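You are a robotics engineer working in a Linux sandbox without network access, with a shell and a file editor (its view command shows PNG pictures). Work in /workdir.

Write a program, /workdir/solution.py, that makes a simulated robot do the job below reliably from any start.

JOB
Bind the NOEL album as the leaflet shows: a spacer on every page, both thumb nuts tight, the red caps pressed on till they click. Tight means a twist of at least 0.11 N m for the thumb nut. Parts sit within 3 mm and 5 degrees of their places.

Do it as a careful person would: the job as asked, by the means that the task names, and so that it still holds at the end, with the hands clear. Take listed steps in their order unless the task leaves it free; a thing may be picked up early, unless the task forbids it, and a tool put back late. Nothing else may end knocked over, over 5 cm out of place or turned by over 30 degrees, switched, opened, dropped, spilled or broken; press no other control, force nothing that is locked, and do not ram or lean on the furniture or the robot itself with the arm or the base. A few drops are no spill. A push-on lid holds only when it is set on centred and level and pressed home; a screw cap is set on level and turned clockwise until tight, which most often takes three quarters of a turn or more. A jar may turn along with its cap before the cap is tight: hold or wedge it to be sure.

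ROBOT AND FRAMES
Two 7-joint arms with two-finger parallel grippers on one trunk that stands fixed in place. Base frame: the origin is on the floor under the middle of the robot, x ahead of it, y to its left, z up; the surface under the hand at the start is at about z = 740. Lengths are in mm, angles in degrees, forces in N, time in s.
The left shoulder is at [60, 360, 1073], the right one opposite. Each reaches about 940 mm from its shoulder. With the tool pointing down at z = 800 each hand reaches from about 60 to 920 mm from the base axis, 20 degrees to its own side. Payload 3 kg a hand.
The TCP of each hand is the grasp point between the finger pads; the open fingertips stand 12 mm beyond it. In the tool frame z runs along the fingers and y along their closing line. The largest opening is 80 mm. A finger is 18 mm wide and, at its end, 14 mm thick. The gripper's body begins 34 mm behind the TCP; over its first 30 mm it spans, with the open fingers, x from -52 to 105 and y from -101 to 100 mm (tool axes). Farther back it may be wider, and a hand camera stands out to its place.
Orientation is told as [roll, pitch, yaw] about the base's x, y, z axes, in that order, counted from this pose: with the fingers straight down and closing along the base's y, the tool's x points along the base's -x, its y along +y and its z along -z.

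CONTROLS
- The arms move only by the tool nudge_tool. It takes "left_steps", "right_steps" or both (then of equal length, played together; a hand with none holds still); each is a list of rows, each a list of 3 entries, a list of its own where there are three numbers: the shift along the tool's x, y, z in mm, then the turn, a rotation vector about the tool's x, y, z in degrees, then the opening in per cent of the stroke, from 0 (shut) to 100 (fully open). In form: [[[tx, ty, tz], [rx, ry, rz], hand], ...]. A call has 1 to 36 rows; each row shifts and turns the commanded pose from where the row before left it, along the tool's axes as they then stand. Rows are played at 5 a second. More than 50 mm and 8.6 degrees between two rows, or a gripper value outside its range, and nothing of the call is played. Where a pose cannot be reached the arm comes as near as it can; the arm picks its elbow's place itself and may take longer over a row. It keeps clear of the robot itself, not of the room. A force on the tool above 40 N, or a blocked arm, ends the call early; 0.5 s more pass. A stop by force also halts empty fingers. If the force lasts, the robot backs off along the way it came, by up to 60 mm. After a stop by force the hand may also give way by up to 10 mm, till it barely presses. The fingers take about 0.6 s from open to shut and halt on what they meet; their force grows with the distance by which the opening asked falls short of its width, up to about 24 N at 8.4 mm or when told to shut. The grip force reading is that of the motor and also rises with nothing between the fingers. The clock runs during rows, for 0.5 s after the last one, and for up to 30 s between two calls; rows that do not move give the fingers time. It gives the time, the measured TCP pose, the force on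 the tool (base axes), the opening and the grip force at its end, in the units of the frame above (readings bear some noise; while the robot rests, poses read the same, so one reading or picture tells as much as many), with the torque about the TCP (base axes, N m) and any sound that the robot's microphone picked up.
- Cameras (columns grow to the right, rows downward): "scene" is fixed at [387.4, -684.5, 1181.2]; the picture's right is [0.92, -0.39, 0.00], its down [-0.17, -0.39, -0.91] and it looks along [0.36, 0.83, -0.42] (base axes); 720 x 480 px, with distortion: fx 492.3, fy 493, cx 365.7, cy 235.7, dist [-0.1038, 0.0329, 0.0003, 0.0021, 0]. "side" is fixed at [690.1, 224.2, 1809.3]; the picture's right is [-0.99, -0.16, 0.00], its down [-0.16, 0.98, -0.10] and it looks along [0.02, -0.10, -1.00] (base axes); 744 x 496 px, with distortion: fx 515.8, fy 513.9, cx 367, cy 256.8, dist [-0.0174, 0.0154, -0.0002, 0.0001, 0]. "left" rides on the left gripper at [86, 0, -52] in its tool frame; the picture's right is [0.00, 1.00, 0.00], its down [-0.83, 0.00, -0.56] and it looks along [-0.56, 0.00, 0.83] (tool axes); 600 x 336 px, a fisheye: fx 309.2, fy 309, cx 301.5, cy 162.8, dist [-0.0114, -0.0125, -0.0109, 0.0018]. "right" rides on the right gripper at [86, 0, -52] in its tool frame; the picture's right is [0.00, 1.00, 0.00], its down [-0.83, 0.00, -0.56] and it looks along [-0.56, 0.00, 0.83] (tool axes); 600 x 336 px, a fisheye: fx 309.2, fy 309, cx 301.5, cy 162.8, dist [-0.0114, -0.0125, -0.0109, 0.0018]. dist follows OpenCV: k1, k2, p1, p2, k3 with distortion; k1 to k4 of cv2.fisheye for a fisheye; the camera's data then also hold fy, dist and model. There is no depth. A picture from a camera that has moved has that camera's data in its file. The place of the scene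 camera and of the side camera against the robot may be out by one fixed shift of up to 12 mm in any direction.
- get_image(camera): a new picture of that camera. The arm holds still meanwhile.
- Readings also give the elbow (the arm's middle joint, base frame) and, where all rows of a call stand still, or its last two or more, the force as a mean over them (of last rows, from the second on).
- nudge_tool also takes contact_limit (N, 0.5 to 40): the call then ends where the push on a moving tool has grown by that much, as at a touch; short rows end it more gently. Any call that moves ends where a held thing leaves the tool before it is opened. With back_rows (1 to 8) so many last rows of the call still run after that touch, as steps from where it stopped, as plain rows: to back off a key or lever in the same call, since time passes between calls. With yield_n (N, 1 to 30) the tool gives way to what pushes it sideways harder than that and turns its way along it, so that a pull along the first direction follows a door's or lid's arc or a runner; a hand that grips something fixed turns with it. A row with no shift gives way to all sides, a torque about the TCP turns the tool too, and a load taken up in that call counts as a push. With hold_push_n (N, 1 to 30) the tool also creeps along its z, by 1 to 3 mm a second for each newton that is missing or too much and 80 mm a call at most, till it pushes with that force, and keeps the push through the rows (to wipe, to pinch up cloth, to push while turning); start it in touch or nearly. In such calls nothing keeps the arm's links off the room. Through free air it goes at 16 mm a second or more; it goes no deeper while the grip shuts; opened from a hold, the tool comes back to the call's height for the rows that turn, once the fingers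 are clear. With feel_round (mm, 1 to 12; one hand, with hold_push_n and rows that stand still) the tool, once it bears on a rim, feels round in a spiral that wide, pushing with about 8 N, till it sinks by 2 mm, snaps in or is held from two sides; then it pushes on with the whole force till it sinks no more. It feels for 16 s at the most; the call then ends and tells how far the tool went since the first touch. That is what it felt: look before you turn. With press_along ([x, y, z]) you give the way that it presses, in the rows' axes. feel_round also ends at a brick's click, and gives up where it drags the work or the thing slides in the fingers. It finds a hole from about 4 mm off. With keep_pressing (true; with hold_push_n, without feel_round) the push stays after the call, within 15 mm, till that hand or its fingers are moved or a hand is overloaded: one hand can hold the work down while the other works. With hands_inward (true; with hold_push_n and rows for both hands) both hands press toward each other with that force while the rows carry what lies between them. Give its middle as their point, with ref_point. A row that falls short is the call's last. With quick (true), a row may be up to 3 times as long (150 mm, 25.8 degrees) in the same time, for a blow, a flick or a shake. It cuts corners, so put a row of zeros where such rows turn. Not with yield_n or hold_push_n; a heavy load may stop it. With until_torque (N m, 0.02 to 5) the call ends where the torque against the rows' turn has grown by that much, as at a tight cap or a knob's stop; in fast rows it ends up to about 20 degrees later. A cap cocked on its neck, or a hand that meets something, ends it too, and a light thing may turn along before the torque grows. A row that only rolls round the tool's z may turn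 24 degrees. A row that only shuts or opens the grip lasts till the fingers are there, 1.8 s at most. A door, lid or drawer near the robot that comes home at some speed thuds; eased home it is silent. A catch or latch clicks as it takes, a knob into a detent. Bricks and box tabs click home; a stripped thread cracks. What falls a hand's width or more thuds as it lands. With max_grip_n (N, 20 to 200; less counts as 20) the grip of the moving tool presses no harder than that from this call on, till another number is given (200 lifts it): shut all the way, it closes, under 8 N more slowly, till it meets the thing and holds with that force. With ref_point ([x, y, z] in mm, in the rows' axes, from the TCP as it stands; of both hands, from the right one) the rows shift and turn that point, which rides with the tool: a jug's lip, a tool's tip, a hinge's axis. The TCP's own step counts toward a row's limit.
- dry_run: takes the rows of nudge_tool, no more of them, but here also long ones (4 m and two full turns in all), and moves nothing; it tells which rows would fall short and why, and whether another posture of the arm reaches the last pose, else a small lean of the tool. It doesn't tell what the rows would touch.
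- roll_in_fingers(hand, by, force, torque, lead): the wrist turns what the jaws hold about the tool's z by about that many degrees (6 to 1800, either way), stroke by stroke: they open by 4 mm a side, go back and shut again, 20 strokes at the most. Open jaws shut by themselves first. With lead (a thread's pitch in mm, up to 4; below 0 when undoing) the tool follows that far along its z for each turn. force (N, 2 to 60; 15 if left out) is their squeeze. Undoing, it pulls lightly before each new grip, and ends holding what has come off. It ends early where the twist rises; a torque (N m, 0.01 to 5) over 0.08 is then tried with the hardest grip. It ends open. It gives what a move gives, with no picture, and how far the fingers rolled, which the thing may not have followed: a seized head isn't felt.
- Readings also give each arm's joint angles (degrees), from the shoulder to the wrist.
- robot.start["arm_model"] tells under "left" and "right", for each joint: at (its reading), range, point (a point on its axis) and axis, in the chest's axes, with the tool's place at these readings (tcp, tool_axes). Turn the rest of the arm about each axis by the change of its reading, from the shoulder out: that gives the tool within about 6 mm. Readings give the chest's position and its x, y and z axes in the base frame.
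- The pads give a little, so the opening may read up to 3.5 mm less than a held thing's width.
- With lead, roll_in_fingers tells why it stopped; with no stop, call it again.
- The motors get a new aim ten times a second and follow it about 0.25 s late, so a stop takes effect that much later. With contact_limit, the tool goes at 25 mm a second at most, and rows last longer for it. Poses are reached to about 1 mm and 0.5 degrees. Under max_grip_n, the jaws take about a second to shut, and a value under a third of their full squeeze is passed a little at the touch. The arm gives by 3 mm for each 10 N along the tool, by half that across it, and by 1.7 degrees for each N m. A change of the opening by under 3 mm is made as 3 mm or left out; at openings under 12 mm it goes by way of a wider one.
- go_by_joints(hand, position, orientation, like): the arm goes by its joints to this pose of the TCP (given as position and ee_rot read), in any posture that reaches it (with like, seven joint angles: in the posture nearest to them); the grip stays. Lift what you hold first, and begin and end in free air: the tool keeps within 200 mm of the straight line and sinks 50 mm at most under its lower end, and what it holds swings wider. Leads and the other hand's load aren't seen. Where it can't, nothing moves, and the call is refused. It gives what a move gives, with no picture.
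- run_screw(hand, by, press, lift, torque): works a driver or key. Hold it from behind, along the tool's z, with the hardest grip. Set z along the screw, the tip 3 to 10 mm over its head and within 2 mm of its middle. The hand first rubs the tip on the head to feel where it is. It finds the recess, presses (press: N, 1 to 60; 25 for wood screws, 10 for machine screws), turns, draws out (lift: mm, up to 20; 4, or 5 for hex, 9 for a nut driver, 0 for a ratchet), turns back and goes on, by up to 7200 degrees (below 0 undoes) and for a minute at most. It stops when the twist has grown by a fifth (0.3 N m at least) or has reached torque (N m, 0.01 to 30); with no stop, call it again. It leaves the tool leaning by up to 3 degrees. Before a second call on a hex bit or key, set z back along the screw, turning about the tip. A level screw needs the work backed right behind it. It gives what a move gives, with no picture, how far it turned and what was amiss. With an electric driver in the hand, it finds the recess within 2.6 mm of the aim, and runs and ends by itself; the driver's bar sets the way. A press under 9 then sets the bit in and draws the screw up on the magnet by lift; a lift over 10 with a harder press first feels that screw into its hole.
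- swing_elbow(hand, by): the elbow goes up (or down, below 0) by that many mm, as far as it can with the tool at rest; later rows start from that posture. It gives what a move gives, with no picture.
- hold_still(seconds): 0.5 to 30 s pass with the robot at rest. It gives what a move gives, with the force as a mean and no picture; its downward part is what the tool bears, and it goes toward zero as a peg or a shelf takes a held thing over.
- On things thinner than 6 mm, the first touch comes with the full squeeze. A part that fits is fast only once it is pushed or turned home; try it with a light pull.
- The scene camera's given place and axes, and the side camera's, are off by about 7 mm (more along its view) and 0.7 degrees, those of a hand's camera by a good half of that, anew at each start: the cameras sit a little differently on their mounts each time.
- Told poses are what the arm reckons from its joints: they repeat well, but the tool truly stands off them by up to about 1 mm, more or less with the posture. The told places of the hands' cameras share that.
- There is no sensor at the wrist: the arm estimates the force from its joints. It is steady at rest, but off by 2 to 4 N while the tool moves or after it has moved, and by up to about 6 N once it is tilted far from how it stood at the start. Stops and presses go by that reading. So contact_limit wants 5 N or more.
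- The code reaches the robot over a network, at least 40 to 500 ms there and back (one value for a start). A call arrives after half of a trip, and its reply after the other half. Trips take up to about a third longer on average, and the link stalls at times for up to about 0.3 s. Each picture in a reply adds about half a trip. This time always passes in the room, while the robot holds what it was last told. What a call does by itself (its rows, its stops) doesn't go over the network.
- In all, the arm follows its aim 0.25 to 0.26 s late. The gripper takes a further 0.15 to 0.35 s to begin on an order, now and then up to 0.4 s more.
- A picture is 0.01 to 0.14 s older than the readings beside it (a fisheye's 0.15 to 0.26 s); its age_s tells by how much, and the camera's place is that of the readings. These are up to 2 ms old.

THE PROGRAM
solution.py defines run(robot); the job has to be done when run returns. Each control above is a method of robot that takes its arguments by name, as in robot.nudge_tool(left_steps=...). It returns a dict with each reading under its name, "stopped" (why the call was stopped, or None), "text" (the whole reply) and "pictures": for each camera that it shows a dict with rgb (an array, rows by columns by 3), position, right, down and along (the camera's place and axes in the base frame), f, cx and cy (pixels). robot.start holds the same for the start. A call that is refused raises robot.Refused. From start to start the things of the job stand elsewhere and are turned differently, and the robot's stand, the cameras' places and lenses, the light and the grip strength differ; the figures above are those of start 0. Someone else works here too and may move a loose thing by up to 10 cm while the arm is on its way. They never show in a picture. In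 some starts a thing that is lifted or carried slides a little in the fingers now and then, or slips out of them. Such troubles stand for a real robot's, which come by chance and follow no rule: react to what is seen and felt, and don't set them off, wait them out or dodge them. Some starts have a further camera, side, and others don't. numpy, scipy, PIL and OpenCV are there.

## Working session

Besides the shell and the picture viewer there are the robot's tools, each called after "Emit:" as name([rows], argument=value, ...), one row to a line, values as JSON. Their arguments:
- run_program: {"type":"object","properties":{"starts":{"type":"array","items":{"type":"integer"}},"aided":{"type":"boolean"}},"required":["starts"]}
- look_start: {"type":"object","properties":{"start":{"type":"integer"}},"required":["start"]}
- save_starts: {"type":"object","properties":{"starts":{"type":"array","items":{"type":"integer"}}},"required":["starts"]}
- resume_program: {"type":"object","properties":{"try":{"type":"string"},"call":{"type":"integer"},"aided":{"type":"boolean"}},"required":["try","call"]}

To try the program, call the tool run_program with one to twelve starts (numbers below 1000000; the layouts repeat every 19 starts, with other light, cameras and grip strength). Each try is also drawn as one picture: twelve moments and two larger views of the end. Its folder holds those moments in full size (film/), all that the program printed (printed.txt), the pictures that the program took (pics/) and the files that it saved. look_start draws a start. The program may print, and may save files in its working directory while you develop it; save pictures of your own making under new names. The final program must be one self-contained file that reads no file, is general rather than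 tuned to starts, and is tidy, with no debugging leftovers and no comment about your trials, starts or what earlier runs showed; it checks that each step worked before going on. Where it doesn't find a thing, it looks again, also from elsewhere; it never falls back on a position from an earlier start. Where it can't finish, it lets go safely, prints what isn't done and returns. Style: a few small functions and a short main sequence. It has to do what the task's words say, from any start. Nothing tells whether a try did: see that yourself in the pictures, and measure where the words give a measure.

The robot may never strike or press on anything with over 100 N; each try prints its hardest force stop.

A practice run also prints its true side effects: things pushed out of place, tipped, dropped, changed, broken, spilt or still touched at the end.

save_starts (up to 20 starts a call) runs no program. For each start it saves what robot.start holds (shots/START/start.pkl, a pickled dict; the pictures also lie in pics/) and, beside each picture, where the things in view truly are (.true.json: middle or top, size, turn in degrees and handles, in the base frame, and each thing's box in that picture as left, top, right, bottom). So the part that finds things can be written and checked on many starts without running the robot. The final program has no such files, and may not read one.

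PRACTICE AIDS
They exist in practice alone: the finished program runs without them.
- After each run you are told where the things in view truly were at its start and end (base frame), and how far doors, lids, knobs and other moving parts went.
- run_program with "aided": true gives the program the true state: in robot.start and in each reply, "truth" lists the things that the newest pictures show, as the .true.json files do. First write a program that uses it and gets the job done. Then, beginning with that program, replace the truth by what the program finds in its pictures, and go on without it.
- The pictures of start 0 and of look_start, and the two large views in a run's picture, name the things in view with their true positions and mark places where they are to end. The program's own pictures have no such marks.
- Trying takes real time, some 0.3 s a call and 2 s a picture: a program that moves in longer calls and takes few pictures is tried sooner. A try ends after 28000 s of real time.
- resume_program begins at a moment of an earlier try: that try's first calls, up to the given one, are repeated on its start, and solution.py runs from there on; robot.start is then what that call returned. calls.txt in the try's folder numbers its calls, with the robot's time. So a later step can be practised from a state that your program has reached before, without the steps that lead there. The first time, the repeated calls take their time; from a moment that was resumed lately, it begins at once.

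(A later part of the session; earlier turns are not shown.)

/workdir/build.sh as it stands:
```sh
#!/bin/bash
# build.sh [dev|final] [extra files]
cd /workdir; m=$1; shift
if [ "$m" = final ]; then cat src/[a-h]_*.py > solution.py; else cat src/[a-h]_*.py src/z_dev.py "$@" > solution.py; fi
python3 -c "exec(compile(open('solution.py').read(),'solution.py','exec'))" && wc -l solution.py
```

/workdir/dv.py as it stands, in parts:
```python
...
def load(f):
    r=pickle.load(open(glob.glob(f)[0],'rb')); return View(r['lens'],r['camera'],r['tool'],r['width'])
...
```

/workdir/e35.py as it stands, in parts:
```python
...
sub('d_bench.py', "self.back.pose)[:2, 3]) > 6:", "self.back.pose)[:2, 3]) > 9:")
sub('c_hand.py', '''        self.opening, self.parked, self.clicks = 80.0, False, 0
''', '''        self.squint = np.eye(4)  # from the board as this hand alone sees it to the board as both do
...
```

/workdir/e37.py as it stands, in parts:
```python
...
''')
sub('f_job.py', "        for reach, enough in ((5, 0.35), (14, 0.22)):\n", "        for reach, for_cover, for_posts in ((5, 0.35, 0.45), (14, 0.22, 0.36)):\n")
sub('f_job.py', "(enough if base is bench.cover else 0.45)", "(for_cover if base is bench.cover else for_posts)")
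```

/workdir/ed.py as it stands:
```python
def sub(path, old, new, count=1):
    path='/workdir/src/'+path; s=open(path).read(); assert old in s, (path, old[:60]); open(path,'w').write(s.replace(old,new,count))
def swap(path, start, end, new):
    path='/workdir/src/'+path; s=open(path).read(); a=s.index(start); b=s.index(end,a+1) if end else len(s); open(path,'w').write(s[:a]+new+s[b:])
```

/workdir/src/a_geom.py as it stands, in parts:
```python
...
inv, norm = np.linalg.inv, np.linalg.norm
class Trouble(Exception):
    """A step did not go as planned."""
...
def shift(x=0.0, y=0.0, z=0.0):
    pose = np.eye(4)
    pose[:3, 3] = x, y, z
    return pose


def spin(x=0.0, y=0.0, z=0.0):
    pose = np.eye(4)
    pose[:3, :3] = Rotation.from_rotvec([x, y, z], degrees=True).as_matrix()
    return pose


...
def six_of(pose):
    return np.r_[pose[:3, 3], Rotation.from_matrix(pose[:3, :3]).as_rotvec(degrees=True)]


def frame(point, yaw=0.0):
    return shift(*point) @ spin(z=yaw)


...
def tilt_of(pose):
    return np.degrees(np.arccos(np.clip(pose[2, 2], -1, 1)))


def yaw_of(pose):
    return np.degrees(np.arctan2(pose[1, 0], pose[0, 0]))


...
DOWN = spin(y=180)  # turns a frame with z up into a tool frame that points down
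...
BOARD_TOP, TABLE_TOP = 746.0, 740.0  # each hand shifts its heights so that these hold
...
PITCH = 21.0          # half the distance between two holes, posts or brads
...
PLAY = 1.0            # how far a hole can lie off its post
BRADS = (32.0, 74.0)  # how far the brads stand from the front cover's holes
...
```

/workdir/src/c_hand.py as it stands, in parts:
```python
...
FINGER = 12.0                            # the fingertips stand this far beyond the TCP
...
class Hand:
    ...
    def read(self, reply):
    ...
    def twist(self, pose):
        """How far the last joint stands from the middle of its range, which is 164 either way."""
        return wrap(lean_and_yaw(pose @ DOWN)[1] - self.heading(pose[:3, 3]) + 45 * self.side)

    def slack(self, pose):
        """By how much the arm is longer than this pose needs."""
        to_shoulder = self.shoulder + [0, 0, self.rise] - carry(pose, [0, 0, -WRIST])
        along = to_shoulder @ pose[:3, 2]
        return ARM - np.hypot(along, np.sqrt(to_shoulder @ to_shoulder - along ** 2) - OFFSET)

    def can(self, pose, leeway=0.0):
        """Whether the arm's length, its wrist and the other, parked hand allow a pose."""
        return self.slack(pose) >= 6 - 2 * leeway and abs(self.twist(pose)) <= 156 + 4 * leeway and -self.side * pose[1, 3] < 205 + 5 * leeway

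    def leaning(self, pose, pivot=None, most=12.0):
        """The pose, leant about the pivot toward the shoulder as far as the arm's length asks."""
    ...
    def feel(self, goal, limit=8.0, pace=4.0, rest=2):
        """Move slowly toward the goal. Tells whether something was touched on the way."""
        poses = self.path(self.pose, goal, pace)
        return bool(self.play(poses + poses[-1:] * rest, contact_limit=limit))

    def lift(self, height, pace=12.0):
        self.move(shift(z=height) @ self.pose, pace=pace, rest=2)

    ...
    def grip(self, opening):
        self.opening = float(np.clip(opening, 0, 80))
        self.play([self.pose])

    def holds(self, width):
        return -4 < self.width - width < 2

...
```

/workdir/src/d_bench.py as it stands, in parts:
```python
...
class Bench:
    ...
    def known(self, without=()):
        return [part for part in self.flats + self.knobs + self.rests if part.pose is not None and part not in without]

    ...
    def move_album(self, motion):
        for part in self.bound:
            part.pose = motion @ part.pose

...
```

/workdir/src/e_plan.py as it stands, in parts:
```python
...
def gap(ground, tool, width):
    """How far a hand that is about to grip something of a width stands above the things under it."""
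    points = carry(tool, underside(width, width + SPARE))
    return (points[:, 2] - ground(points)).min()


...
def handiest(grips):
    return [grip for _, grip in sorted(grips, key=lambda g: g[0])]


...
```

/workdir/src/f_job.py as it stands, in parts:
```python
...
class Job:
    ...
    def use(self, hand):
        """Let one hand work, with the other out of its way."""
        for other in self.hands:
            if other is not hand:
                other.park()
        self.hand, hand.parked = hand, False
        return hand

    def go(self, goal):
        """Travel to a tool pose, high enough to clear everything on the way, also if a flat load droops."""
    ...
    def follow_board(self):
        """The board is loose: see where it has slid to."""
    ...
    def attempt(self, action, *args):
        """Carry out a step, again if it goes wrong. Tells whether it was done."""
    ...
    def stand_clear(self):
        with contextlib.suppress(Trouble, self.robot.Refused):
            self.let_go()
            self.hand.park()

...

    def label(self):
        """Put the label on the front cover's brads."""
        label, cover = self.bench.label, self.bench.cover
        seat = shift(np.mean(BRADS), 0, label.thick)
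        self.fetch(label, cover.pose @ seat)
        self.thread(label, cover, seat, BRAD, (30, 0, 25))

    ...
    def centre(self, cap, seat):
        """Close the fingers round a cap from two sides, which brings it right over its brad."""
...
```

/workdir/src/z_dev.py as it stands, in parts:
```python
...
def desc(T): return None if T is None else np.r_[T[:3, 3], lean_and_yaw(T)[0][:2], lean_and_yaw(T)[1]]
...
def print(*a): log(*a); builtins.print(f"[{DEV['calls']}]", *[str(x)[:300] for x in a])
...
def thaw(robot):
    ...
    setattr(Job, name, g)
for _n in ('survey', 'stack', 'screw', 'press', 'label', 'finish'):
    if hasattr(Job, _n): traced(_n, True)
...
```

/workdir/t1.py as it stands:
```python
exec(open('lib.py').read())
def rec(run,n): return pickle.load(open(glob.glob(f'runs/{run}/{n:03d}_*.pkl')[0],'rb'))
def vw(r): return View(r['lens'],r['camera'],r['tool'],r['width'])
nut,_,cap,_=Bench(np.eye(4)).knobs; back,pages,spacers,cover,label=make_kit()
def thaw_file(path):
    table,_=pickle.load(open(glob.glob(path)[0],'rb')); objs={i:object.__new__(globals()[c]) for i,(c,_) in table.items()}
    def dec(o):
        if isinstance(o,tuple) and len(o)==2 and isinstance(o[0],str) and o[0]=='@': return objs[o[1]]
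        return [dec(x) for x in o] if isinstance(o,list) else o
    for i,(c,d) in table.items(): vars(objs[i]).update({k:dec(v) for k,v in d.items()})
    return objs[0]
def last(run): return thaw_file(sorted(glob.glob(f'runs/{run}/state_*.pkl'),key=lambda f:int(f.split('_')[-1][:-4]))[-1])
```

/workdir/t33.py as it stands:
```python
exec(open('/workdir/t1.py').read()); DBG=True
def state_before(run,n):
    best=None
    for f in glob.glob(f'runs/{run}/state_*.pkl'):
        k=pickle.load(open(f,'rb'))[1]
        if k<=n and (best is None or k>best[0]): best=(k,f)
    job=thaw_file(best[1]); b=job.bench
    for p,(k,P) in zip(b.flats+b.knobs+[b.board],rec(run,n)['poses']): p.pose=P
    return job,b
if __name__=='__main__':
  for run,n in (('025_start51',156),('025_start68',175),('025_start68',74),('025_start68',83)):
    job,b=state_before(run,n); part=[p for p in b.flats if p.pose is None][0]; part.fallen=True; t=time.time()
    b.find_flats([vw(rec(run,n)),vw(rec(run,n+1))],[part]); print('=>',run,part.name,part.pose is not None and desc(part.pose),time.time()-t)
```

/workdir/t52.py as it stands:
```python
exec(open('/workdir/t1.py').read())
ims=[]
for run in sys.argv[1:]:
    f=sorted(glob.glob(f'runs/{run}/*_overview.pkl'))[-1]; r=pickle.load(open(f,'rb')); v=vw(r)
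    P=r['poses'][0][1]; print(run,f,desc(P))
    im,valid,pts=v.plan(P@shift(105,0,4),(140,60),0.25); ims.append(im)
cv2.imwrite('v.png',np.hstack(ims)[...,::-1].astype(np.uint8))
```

View /workdir/v.png

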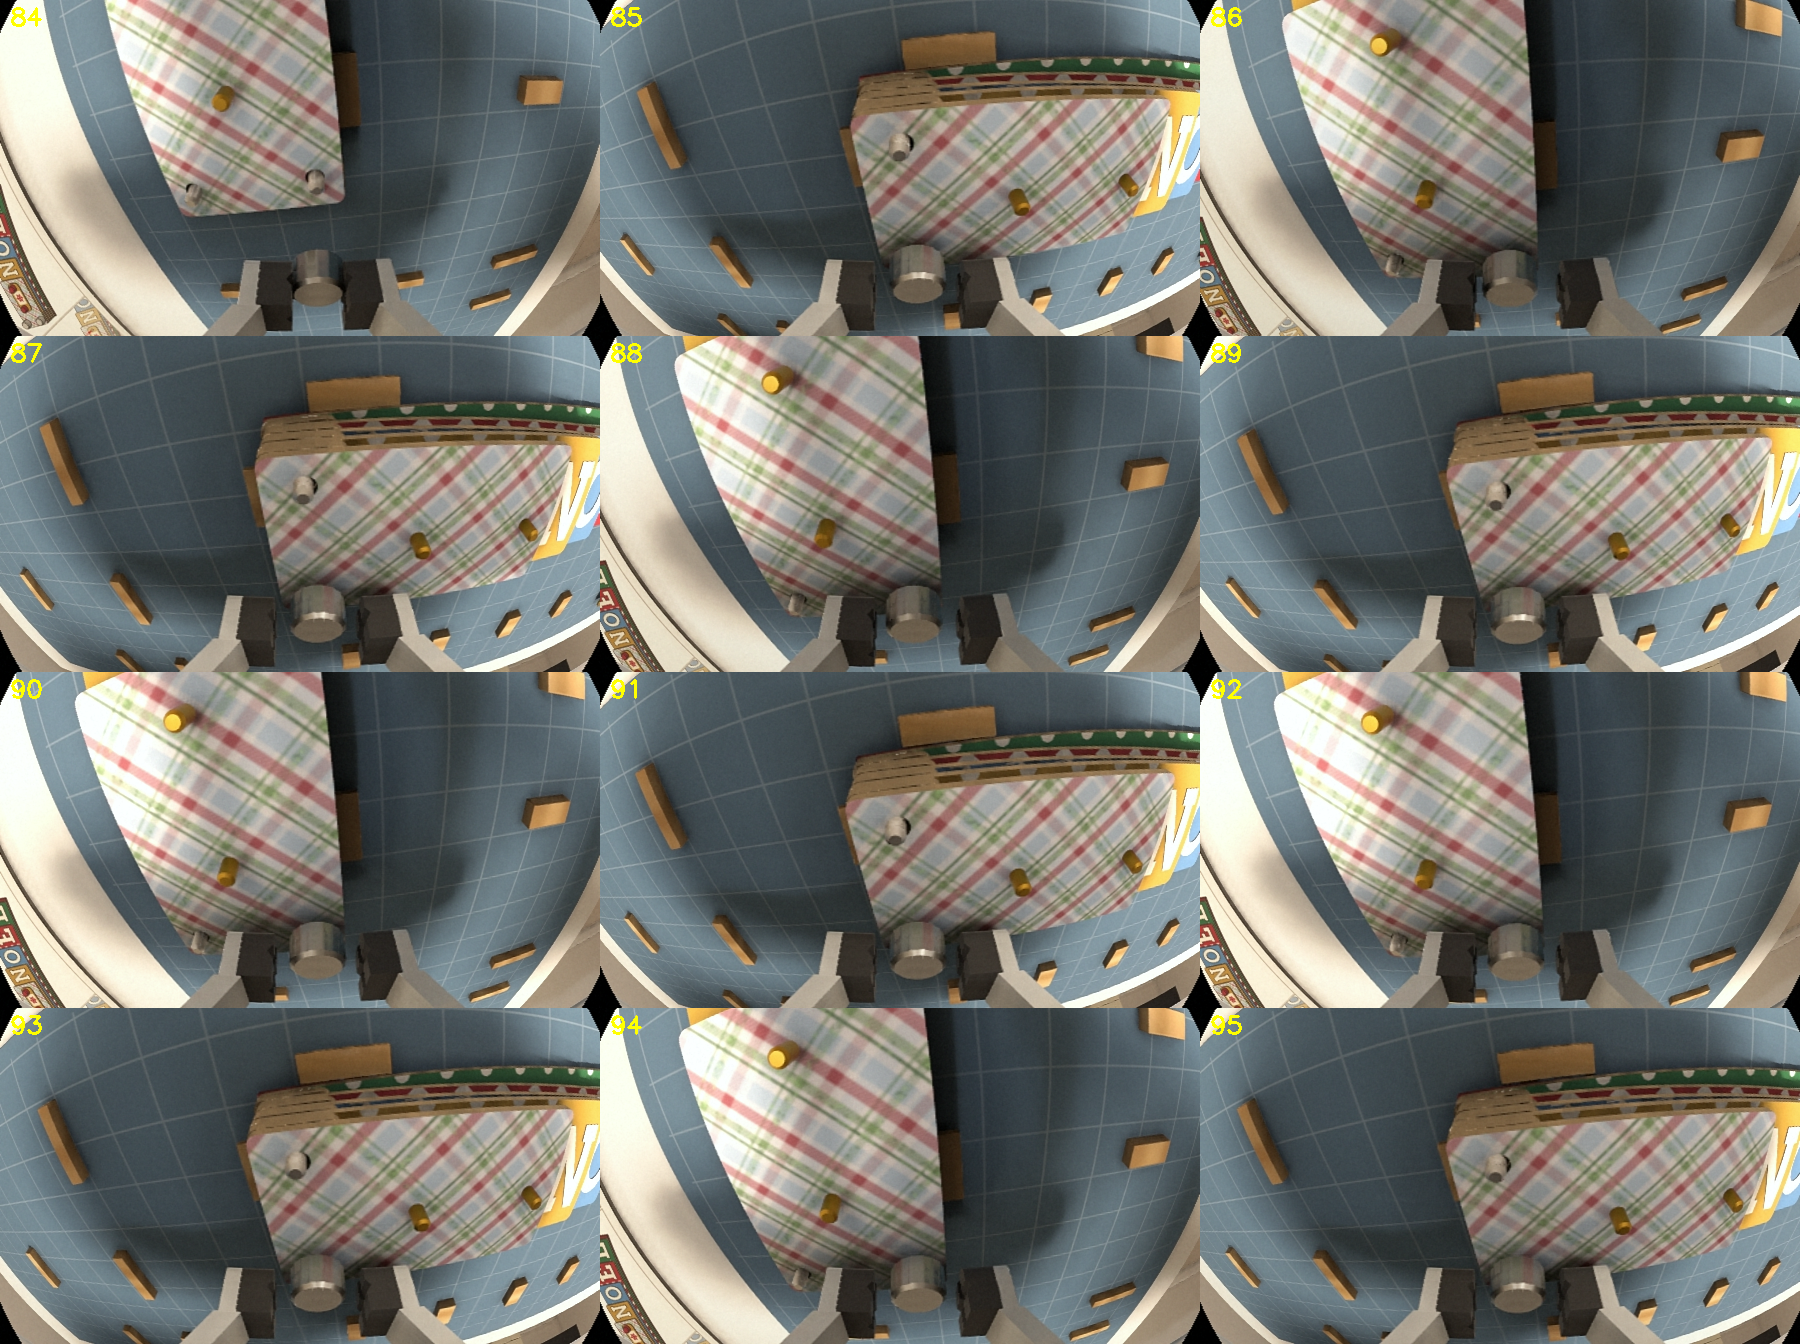

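```bash
cd /workdir; awk -F'[][]' '$2>=380 && $2<=470' runs/039_start125/log.txt | grep -v pushing | cut -c1-170 | head -70; sed -n '395,399p' runs/039_start125/calls.txt | cut -c1-400
```

```text
[381]   #100 trace [-0.29  1.42  0.   -0.7 ] 0.74
[381]   gauge -0.72 off [0.16 0.89]
[385]   stop stopped in row 2 (left hand): the torque grew by the amount asked; the commanded pose is now the measured one
[385]   screw 270 stall stopped in row 2 ( F [ 0.5 -0.2 -0.5]
[390]   #101 follow_board [-1.06  0.2  -0.48  0.02 -0.04  0.26] 0.9
[390]   follow_board [749.57  36.2  746.     0.     0.   -89.7 ]
[390] screw thumb nut left t=847.2 real=1374
[393]   #102 knob thumb nut [ 592.36 -378.95  748.5    23.97  -86.75 -164.56] was [ 579.89 -382.99  739.98]
[395]   #103 knob thumb nut [ 593.07 -378.82  748.34   25.39  -86.34 -163.61] was [ 592.36 -378.95  748.5 ]
[395] pick thumb nut right 
[397] Mishap: the right hand fell short of its goal
[397] recover right 
[401]   #104 follow_board [ 0.72  0.22 -0.29  0.01  0.02 -0.16] 0.95
[401]   follow_board [749.6   36.14 746.     0.     0.   -89.77]
[401] screw thumb nut right t=880.6 real=1399
[403]   #105 knob thumb nut [ 593.19 -379.03  748.42   24.27  -86.66 -164.36] was [ 593.07 -378.82  748.34]
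[403] pick thumb nut right 
[405] Mishap: the right hand fell short of its goal
[405] recover right 
[409]   #106 follow_board [ 0.81  0.22 -0.38  0.01  0.03 -0.09] 0.94
[409]   follow_board [749.62  35.98 746.     0.     0.   -89.77]
[409] screw thumb nut right t=899.1 real=1412
[411]   #107 knob thumb nut [ 592.75 -379.01  748.4    25.7   -86.25 -163.41] was [ 593.19 -379.03  748.42]
[411] pick thumb nut right 
[413] Mishap: the right hand fell short of its goal
[413] recover right 
[417]   #108 follow_board [ 0.34  0.39 -0.24  0.01  0.01 -0.07] 0.97
[417]   follow_board [749.82  36.29 746.     0.     0.   -89.75]
[417] screw thumb nut right t=917.6 real=1426
[419]   #109 knob thumb nut [ 592.95 -378.92  748.27   22.48  -87.14 -165.54] was [ 592.75 -379.01  748.4 ]
[419] pick thumb nut right 
[421] Mishap: the right hand fell short of its goal
[421] recover right 
[425]   #110 follow_board [ 0.88  0.18 -0.25  0.01  0.02 -0.11] 0.96
[425]   follow_board [749.81  36.07 746.     0.     0.   -89.77]
[425] screw thumb nut right t=935.7 real=1439
[427]   #111 knob thumb nut [ 593.22 -378.94  748.28   26.25  -86.08 -163.04] was [ 592.95 -378.92  748.27]
[427] pick thumb nut right 
[429] Mishap: the right hand fell short of its goal
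[429] recover right 
[433]   #112 follow_board [ 0.66  0.26 -0.33  0.01  0.03 -0.06] 0.95
[433]   follow_board [749.87  36.06 746.     0.     0.   -89.74]
[433] screw thumb nut right t=954.1 real=1452
[435]   #113 knob thumb nut [ 593.19 -378.76  748.41   25.31  -86.36 -163.67] was [ 593.22 -378.94  748.28]
[435] pick thumb nut right 
[437] Mishap: the right hand fell short of its goal
[437] recover right 
[441]   #114 follow_board [ 0.73  0.04 -0.29  0.01  0.02 -0.12] 0.96
[441]   follow_board [749.72  35.99 746.     0.     0.   -89.77]
[441] screw thumb nut right t=972.1 real=1465
[443]   #115 knob thumb nut [ 592.89 -378.92  748.28   21.99  -87.27 -165.86] was [ 593.19 -378.76  748.41]
[443] pick thumb nut right 
[448]   #116 measure_held [-2.15 -0.27  0.   -0.    0.    0.  ] 0.68
[449] put right 
[451]   #117 measure_held [-0.63  0.06 -0.   -0.    0.    0.  ] 0.7
[457]   #118 knob thumb nut [ 631.16    6.66  746.14   -0.      0.   -163.67] was [629.84   5.51 746.  ]
[457] pick thumb nut left 
[461]   #119 measure_held [ 0.   -0.36  0.    0.   -0.   -0.  ] 0.76
[465]   #120 measure_held [ 0.35 -0.06  0.    0.    0.   -0.  ] 0.7
[465]   #120 trace [-0.41  0.29  0.    0.7 ] 0.74
[467]   stop stopped in row 7 (left hand): the force on the tool changed by as much as was asked; the commanded pose now li
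[467]   approach [ 0.14  0.76 -1.67]
[469]   screw 270 stall None F [-0.2  0.9 -2.2]
395 866.7 s get_image
396 871.1 s nudge_tool
397 872.4 s nudge_tool
398 873.9 s nudge_tool
399 876.9 s nudge_tool
```

```bash
cd /workdir; cat > t55.py <<'EOF'
exec(open('/workdir/t33.py').read().split("if __name__")[0])
run='039_start125'
for n in (103,105,107,113,115,116):
    r=rec(run,n); job,b=state_before(run,n); h=job.hands[1]
    print(n,desc(r['tool']@DOWN),'twist',round(h.twist(r['tool']),1),'slack',round(h.slack(r['tool'])))
EOF
python3 t55.py; ls runs/039_start125/pics | sed -n '200,212p'; cat runs/039_start125/pics/$(ls runs/039_start125/pics | grep json | sed -n 103p) | head -c 600; grep -n "joint\|range" -i notes* 2>/dev/null | head; python3 - <<'EOF'
import pickle
s=pickle.load(open('/workdir/shots/0/start.pkl','rb'))
print(s['arm_model']['right']['range'])
EOF
```

```text
103 [ 587.29 -380.33  787.03   -0.21   -0.37 -164.7 ] twist 152.5 slack 274
105 [ 587.44 -380.87  786.88    0.14    0.25 -163.7 ] twist 153.6 slack 272
107 [ 588.17 -380.85  786.58   -0.29   -0.08 -164.6 ] twist 152.7 slack 272
113 [ 587.09 -380.53  786.68    0.13    0.25 -162.9 ] twist 154.3 slack 272
115 [ 587.99 -380.58  786.68   -0.1    -0.03 -163.7 ] twist 153.5 slack 272
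116 [ 581.42 -381.88  756.02    9.21  -37.07 -165.54] twist 151.9 slack 334
407_left.png
414_left.json
414_left.png
417_left.json
417_left.png
426_left.json
426_left.png
429_left.json
429_left.png
439_left.json
439_left.png
442_right.json
442_right.png
{"position": [872.0, 129.9, 845.4], "right": [-0.1187, -0.9929, -0.0012], "down": [-0.8238, 0.0979, 0.5585], "along": [-0.5545, 0.0673, -0.8295], "f": 309.2, "cx": 301.5, "cy": 162.8, "fy": 309.0, "dist": [-0.0114, -0.0125, -0.0109, 0.0018], "model": "fisheye", "age_s": 0.155}[[-164.0, 164.0], [-99.0, 99.0], [-164.0, 164.0], [6.0, 174.0], [-164.0, 164.0], [-33.0, 179.0], [-209.0, 119.0]]
```

```bash
cd /workdir; python3 - <<'EOF'
from ed import *
sub('c_hand.py','''        return self.slack(pose) >= 6 - 2 * leeway and abs(self.twist(pose)) <= 156 + 4 * leeway and -self.side * pose[1, 3] < 205 + 5 * leeway
''','''        wrist = abs(self.twist(pose)) + max(0, tilt_of(pose @ DOWN) - 8) / 2
        return self.slack(pose) >= 6 - 2 * leeway and wrist <= 156 + 4 * leeway and -self.side * pose[1, 3] < 205 + 5 * leeway
''',1)
s=open('src/e_plan.py').read()
s+='''

def squaring_grip(bench, hands):
    """A hand and its pose round the album's sides with the fingertips on the board, beside the front cover if that can be."""
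    album, ground = frame((*bench.back.pose[:2, 3], BOARD_TOP), yaw_of(bench.board.pose @ bench.jig)), bench.ground(margin=2.5)
    grips = []
    for hand, x, pitch, flip in itertools.product(hands, range(50, 160, 5), range(-30, 31, 3), (0, 180)):
        tips = album @ shift(x, 0, 1 + 9 * abs(np.sin(np.radians(pitch))))
        tool = hand.leaning(tips @ spin(y=pitch) @ spin(z=flip) @ shift(z=FINGER) @ DOWN, tips[:3, 3], 1)
        if hand.can(tool, 1) and gap(ground, tool, 68) > 0:
            grips.append((abs(pitch) + abs(x - 65) / 5 + 30 * (x > 80) + flip / 1000, (hand, tool)))
    if not grips:
        raise Trouble("no hand reaches round the album")
    return handiest(grips)[0]
'''
open('src/e_plan.py','w').write(s)
sub('f_job.py','''    def label(self):''','''    def square(self):
        """Even up the pages, which fan out as the nuts are turned: close the fingers on the lower and then the upper ones."""
        hand, tool = squaring_grip(self.bench, self.hands)
        self.use(hand).opening = 80
        self.go(shift(z=36) @ tool)
        if not hand.feel(shift(z=4) @ tool, 6, rest=0):
            hand.feel(shift(z=-3) @ tool, 5, pace=2)
        if hand.pose[2, 3] > tool[2, 3] + 1.5:
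            raise Trouble("the fingers met something beside the album")
        for rise in (0.5, 13):
            hand.lift(rise)
            hand.grip(0)
            if rise < 1 and not hand.holds(2 * self.bench.back.half):
                raise Trouble("the pages are not even")
            hand.grip(80)
        hand.lift(40)

    def label(self):''',1)
EOF
./build.sh dev; cat > t56.py <<'EOF'
exec(open('/workdir/t33.py').read().split("if __name__")[0])
for y0 in (-15,35,85,135):
  for dx in (-4,0,4):
    job=thaw_file('runs/039_start122/state_544.pkl'); b=job.bench
    M=shift(dx,y0-35-dx); b.board.pose=M@b.board.pose
    for p in b.known(): p.pose=M@p.pose
    t=time.time()
    try:
        h,tool=squaring_grip(b,job.hands); print(y0,dx,h.name,six_of(inv(frame((*b.back.pose[:2,3],746),yaw_of(b.board.pose@b.jig)))@tool@shift(z=12)@DOWN),round(h.slack(tool)),round(time.time()-t,1))
    except Trouble as e: print(y0,dx,e)
EOF
python3 t56.py; cat src/x10.py; cat states.py
```

```text
2051 solution.py
-15 -4 left [55.    0.    2.41  0.92 -9.4  -0.07] 4 0.3
-15 0 left [ 55.     0.     3.33   0.91 -15.4   -0.12] 6 0.4
-15 4 no hand reaches round the album
35 -4 left [65.    0.    1.    0.7  -0.27 -0.  ] 7 0.3
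35 0 left [60.    0.    1.    0.94 -0.35 -0.  ] 4 0.3
35 4 left [55.    0.    1.47  0.94 -3.35 -0.02] 4 0.3
85 -4 left [65.  0.  1.  0. -0. -0.] 20 0.3
85 0 left [65.  0.  1.  0. -0. -0.] 15 0.3
85 4 left [65.  0.  1.  0. -0. -0.] 10 0.3
135 -4 left [65.  0.  1.  0. -0. -0.] 33 0.3
135 0 left [65.  0.  1.  0. -0. -0.] 28 0.3
135 4 left [65.  0.  1.  0. -0. -0.] 23 0.3
def experiment(robot):
    job = thaw(robot); b = job.bench
    if b.label in b.bound:
        print([job.attempt(job.press, cap, (x, 0, 2)) for cap, x in zip(b.caps, BRADS)])
    else:
        print(job.attempt(job.stack, next(p for p in b.pages if p not in b.bound)))
    job.stand_clear()
# states.py run_dir:call ...  -> src/y_states.py
exec(open('/workdir/t1.py').read())
import zlib,base64
out=[]
for a in sys.argv[1:]:
    run,call=a.split(':'); path=f'runs/{run}/state_{call}.pkl'; st=pickle.load(open(path,'rb'))
    t=[float(l.split()[1]) for l in open(f'runs/{run}/calls.txt') if l.split()[0]==call][0]
    for c,d in st[0].values():
        if c=='Flat' and d['name']=='front cover' and d.get('pattern') is None:
            R=[pickle.load(open(f,'rb')) for f in sorted(glob.glob(f'runs/{run}/[0-9]*.pkl'))]
            i=[k for k,r in enumerate(R) if r['load']=='front cover']
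            if i:
                r=R[i[0]-1]; v=vw(r); P,_=fit(v,edges_of(cover),dict(r['poses'])['front cover'],(6,6,0,0,0,3),(5,5,2,.5,.5,3)); d['pattern']=tints(v,cover,P)
    out.append((path,st,t))
open('src/y_states.py','w').write('STATES=%r\n'%base64.b64encode(zlib.compress(pickle.dumps(out))))
```

```bash
cd /workdir; python3 - <<'EOF'
from ed import *
s=open('src/e_plan.py').read()
s=s[:s.index('def squaring_grip')]+'''def squaring_grips(bench, hands):
    """Hands and their poses round the album's sides with the fingertips on the board, best those beside the front cover."""
    grips, ground = [], bench.ground(margin=2.5)
    for hand, x, pitch, flip, lean in itertools.product(hands, range(50, 160, 5), range(-30, 31, 3), (0, 180), (0, 1, 4)):
        tips = frame((*bench.back.pose[:2, 3], BOARD_TOP + 1), yaw_of(bench.back.pose)) @ shift(x, 0, 9 * abs(np.sin(np.radians(pitch))))
        tool = hand.leaning(tips @ spin(y=pitch) @ spin(z=flip) @ shift(z=FINGER) @ DOWN, tips[:3, 3], lean)
        if hand.can(tool, 1) and gap(ground, shift(z=lean) @ tool, 70) > 0:
            grips.append((abs(pitch) + abs(x - 65) / 5 + 30 * (x > 80) + 20 * lean + flip / 1000, (hand, shift(z=lean) @ tool)))
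    return handiest(grips)
'''
open('src/e_plan.py','w').write(s)
sub('f_job.py','''        hand, tool = squaring_grip(self.bench, self.hands)
''','''        bench, back = self.bench, self.bench.back
        bench.move_album(frame(back.pose[:3, 3], yaw_of(bench.board.pose @ bench.jig)) @ inv(back.pose))
        grips = squaring_grips(bench, self.hands)
        if not grips:
            raise Trouble("no hand reaches round the album")
        hand, tool = grips[0]
''',1)
sub('f_job.py','2 * self.bench.back.half','2 * back.half',1)
EOF
./build.sh dev; sed -i 's/h,tool=squaring_grip(b,job.hands)/b.move_album(frame(b.back.pose[:3, 3], yaw_of(b.board.pose @ b.jig)) @ inv(b.back.pose)); h,tool=squaring_grips(b,job.hands)[0]/; s/(-4,0,4)/(-4,0,4,12)/; s/except Trouble/except IndexError/' t56.py; python3 t56.py
```

```text
2053 solution.py
-15 -4 left [ 55.    -0.     2.87  -0.   -12.    -0.  ] 4 1.4
-15 0 left [ 55.    -0.     4.33   0.91 -15.4   -0.12] 6 1.4
-15 4 right [150.     0.     3.33   0.    15.    -0.  ] 5 1.4
-15 12 right [150.    -0.     4.23  32.8   -0.   176.99] 5 1.4
35 -4 left [60. -0.  1. -0. -0. -0.] 6 1.3
35 0 left [60.   -0.    1.47 -0.   -3.   -0.  ] 4 1.4
35 4 left [55.   -0.    1.94 -0.   -6.   -0.  ] 4 1.4
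35 12 left [ 60.    -0.     4.33   0.93 -15.36  -0.12] 5 1.4
85 -4 left [65. -0.  1. -0. -0. -0.] 20 1.3
85 0 left [65. -0.  1. -0. -0. -0.] 15 1.3
85 4 left [65. -0.  1. -0. -0. -0.] 10 1.3
85 12 left [50. -0.  1. -0. -0. -0.] 4 1.4
135 -4 left [65. -0.  1. -0. -0. -0.] 33 1.2
135 0 left [65. -0.  1. -0. -0. -0.] 28 1.3
135 4 left [65. -0.  1. -0. -0. -0.] 23 1.3
135 12 left [65. -0.  1. -0. -0. -0.] 14 1.3
```

```bash
cd /workdir; ls runs/039_start121/state_* runs/039_start124/state_*| tr '\n' ' '; grep "label left" runs/039_start121/log.txt | head -1; cat > src/x11.py <<'EOF'
def experiment(robot):
    job = thaw(robot); b = job.bench
    print(job.attempt(job.square))
    job.follow_board()
    job.stand_clear()
EOF
python3 states.py 039_start122:544 039_start124:509; ./build.sh dev src/y_states.py src/x11.py
```

```text
runs/039_start121/state_0.pkl runs/039_start121/state_116.pkl runs/039_start121/state_133.pkl runs/039_start121/state_154.pkl runs/039_start121/state_171.pkl runs/039_start121/state_202.pkl runs/039_start121/state_219.pkl runs/039_start121/state_238.pkl runs/039_start121/state_377.pkl runs/039_start121/state_396.pkl runs/039_start121/state_47.pkl runs/039_start121/state_543.pkl runs/039_start121/state_559.pkl runs/039_start121/state_602.pkl runs/039_start121/state_67.pkl runs/039_start121/state_684.pkl runs/039_start121/state_84.pkl runs/039_start124/state_0.pkl runs/039_start124/state_125.pkl runs/039_start124/state_143.pkl runs/039_start124/state_165.pkl runs/039_start124/state_186.pkl runs/039_start124/state_224.pkl runs/039_start124/state_242.pkl runs/039_start124/state_259.pkl runs/039_start124/state_387.pkl runs/039_start124/state_47.pkl runs/039_start124/state_509.pkl runs/039_start124/state_524.pkl runs/039_start124/state_542.pkl runs/039_start124/state_569.pkl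 runs/039_start124/state_595.pkl runs/039_start124/state_70.pkl runs/039_start124/state_91.pkl [543] label left t=1072.0 real=1762
2059 solution.py
```

Emit:
resume_program(try="039_start122", call=544)

```text
start 122: the program ran to its end; ended at 1069 s after 15 calls; force stops 0; side effects: none; picture: runs/040_start122/film.png
truly, at the start (base frame, mm): album page middle [840.0, 320.0, 756.0], turned -90.0 degrees; spacer strip middle [680.0, 125.0, 755.0], turned -90.0 degrees; album page middle [840.0, -240.0, 756.0], turned -90.0 degrees; spacer strip middle [680.0, 65.0, 755.0], turned -90.0 degrees; album page middle [750.0, 305.0, 756.0], turned -90.0 degrees; spacer strip middle [680.0, 5.0, 755.0], turned -90.0 degrees; album page middle [750.0, -225.0, 756.0], turned -90.0 degrees; spacer strip middle [680.0, -55.0, 755.0], turned -90.0 degrees; plaid front cover middle [655.0, 285.0, 758.0], turned -90.0 degrees; label plate middle [655.0, -170.0, 754.0], turned -90.0 degrees; thumb nut middle [773.0, -411.0, 746.0], turned 135.0 degrees; brad cap middle [667.0, -299.0, 750.0], turned -1.0 degrees; thumb nut middle [657.0, -355.0, 752.0], turned -87.0 degrees; brad cap middle [723.0, -99.0, 750.0], turned 109.0 degrees; project board middle [750.0, 35.0, 746.0], turned -90.0 degrees; album back cover middle [810.0, 35.0, 765.0], turned -90.0 degrees
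truly, at the end (base frame, mm): album page middle [809.0, 40.0, 752.0], turned -89.0 degrees; spacer strip middle [809.0, 142.0, 753.0], turned -89.0 degrees; album page middle [809.0, 56.0, 759.0], turned -90.0 degrees; spacer strip middle [809.0, 142.0, 760.0], turned -90.0 degrees; album page middle [809.0, 72.0, 765.0], turned -90.0 degrees; spacer strip middle [809.0, 142.0, 766.0], turned -90.0 degrees; album page middle [809.0, 88.0, 771.0], turned -90.0 degrees; spacer strip middle [809.0, 142.0, 773.0], turned -89.0 degrees; plaid front cover middle [809.0, 104.0, 780.0], turned -90.0 degrees; label plate middle [655.0, -168.0, 754.0], turned -90.0 degrees; thumb nut middle [830.0, 142.0, 784.0], turned -138.0 degrees; brad cap middle [667.0, -298.0, 750.0], turned -1.0 degrees; thumb nut middle [788.0, 142.0, 784.0], turned -153.0 degrees; brad cap middle [722.0, -97.0, 750.0], turned 109.0 degrees; tea towel middle [922.0, -545.0, 761.0], its own corners [[1003.0, -654.0, 748.0], [925.0, -631.0, 748.0], [803.0, -463.0, 741.0], [987.0, -578.0, 773.0]], 20% lying open
[554] True
```

```bash
cd /workdir; cut -c1-160 runs/040_start122/log.txt; tail -22 src/f_job.py; grep -n "def square" -A26 src/f_job.py; python3 t52.py 040_start122
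```

```text
[544] thaw runs/039_start122/state_544.pkl ['stopped', 'text', 'time', 'left_position', 'left_ee_rot']
[547]   stop stopped in row 7 (left hand): the force on the tool changed by as much as was asked; the commanded pose now li
[554] True
[556]   #135 follow_board [ 0.31  2.56 -0.14  0.   -0.05  0.27] 0.98
[556]   follow_board [749.49  37.21 746.     0.     0.   -89.92]
[559] END 1069.3 1538
        if cap not in self.bench.bound:
            self.start_cap(cap, spot)
        for taps in range(4):
            if self.gauge(cap, spot) < (1.8 if cap.clicked else 0.9) and (cap.clicked or taps > 1):
                return
            self.centre(cap, self.bench.cover.pose @ frame(spot))
            self.tap(cap, self.bench.cover.pose @ frame(spot))
        raise Trouble("the cap does not click home")


def run(robot):
    job = Job(robot)
    surveyed, bench = job.attempt(job.survey), job.bench
    spacers = sorted(bench.spacers, key=lambda spacer: -job.binder.side * spacer.centre[1]) if surveyed else bench.spacers
    steps = [(part, job.stack, part) for part in [*itertools.chain(*zip(bench.pages, spacers)), bench.cover]]
    steps += [(nut, job.screw, nut, (-PLAY, y, 0)) for nut, y in zip(bench.nuts, (-PITCH, PITCH))]
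    steps += [(bench.label, job.label)]
    steps += [(cap, job.press, cap, (x, 0, bench.label.thick)) for cap, x in zip(bench.caps, BRADS)]
    while surveyed and steps and job.attempt(*steps[0][1:]):
        steps.pop(0)
    job.stand_clear()
    print("Not done: " + ", ".join(part.name for part, *_ in steps) if steps else "The album is bound.")
402:    def square(self):
403-        """Even up the pages, which fan out as the nuts are turned: close the fingers on the lower and then the upper ones."""
404-        bench, back = self.bench, self.bench.back
405-        bench.move_album(frame(back.pose[:3, 3], yaw_of(bench.board.pose @ bench.jig)) @ inv(back.pose))
406-        grips = squaring_grips(bench, self.hands)
407-        if not grips:
408-            raise Trouble("no hand reaches round the album")
409-        hand, tool = grips[0]
410-        self.use(hand).opening = 80
411-        self.go(shift(z=36) @ tool)
412-        if not hand.feel(shift(z=4) @ tool, 6, rest=0):
413-            hand.feel(shift(z=-3) @ tool, 5, pace=2)
414-        if hand.pose[2, 3] > tool[2, 3] + 1.5:
415-            raise Trouble("the fingers met something beside the album")
416-        for rise in (0.5, 13):
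417-            hand.lift(rise)
418-            hand.grip(0)
419-            if rise < 1 and not hand.holds(2 * back.half):
420-                raise Trouble("the pages are not even")
421-            hand.grip(80)
422-        hand.lift(40)
423-
424-    def label(self):
425-        """Put the label on the front cover's brads."""
426-        label, cover = self.bench.label, self.bench.cover
427-        seat = shift(np.mean(BRADS), 0, label.thick)
428-        self.fetch(label, cover.pose @ seat)
040_start122 runs/040_start122/135_overview.pkl [809.04 142.81 748.5    0.     0.   -89.7 ]
```

View /workdir/v.png

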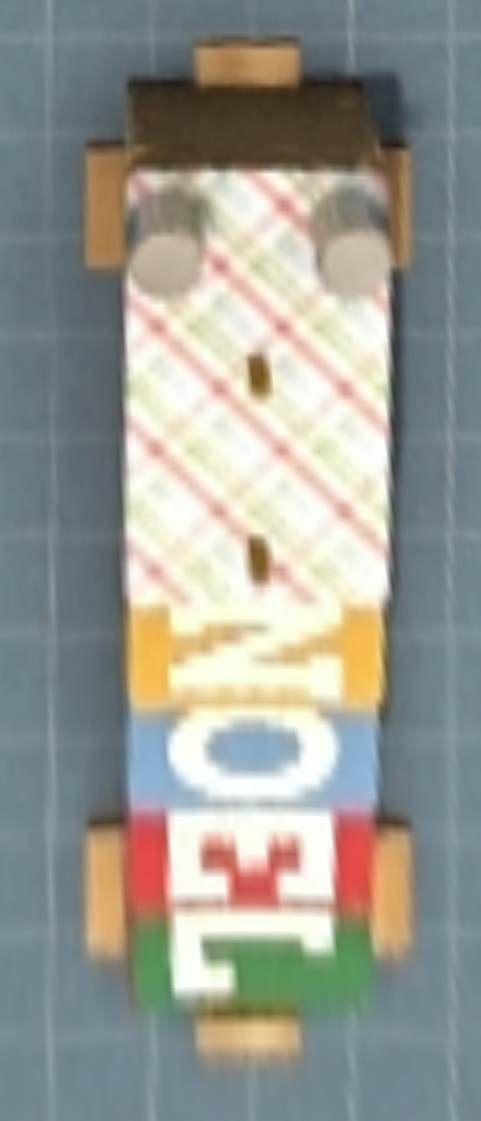

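```bash
cd /workdir; python3 - <<'EOF'
from ed import *
s=open('src/f_job.py').read()
s=s[:s.index('def run(robot):')]+'''def run(robot):
    job = Job(robot)
    surveyed, bench = job.attempt(job.survey), job.bench
    spacers = sorted(bench.spacers, key=lambda spacer: -job.binder.side * spacer.centre[1]) if surveyed else bench.spacers
    steps = [(part.name, job.stack, part) for part in [*itertools.chain(*zip(bench.pages, spacers)), bench.cover]]
    steps += [(nut.name, job.screw, nut, (-PLAY, y, 0)) for nut, y in zip(bench.nuts, (-PITCH, PITCH))]
    steps += [("evening up the pages", job.square), ("label", job.label)]
    steps += [(cap.name, job.press, cap, (x, 0, bench.label.thick)) for cap, x in zip(bench.caps, BRADS)]
    while surveyed and steps and job.attempt(*steps[0][1:]):
        steps.pop(0)
    job.stand_clear()
    print("Not done: " + ", ".join(name for name, *_ in steps) if steps else "The album is bound.")
'''
open('src/f_job.py','w').write(s)
sub('z_dev.py',"for _n in ('survey', 'stack', 'screw', 'press', 'label', 'finish'):","for _n in ('survey', 'stack', 'screw', 'press', 'label', 'square'):",1)
EOF
./build.sh dev; rm -rf src_bak_041; cp -r src src_bak_041
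```

```text
2053 solution.py
```

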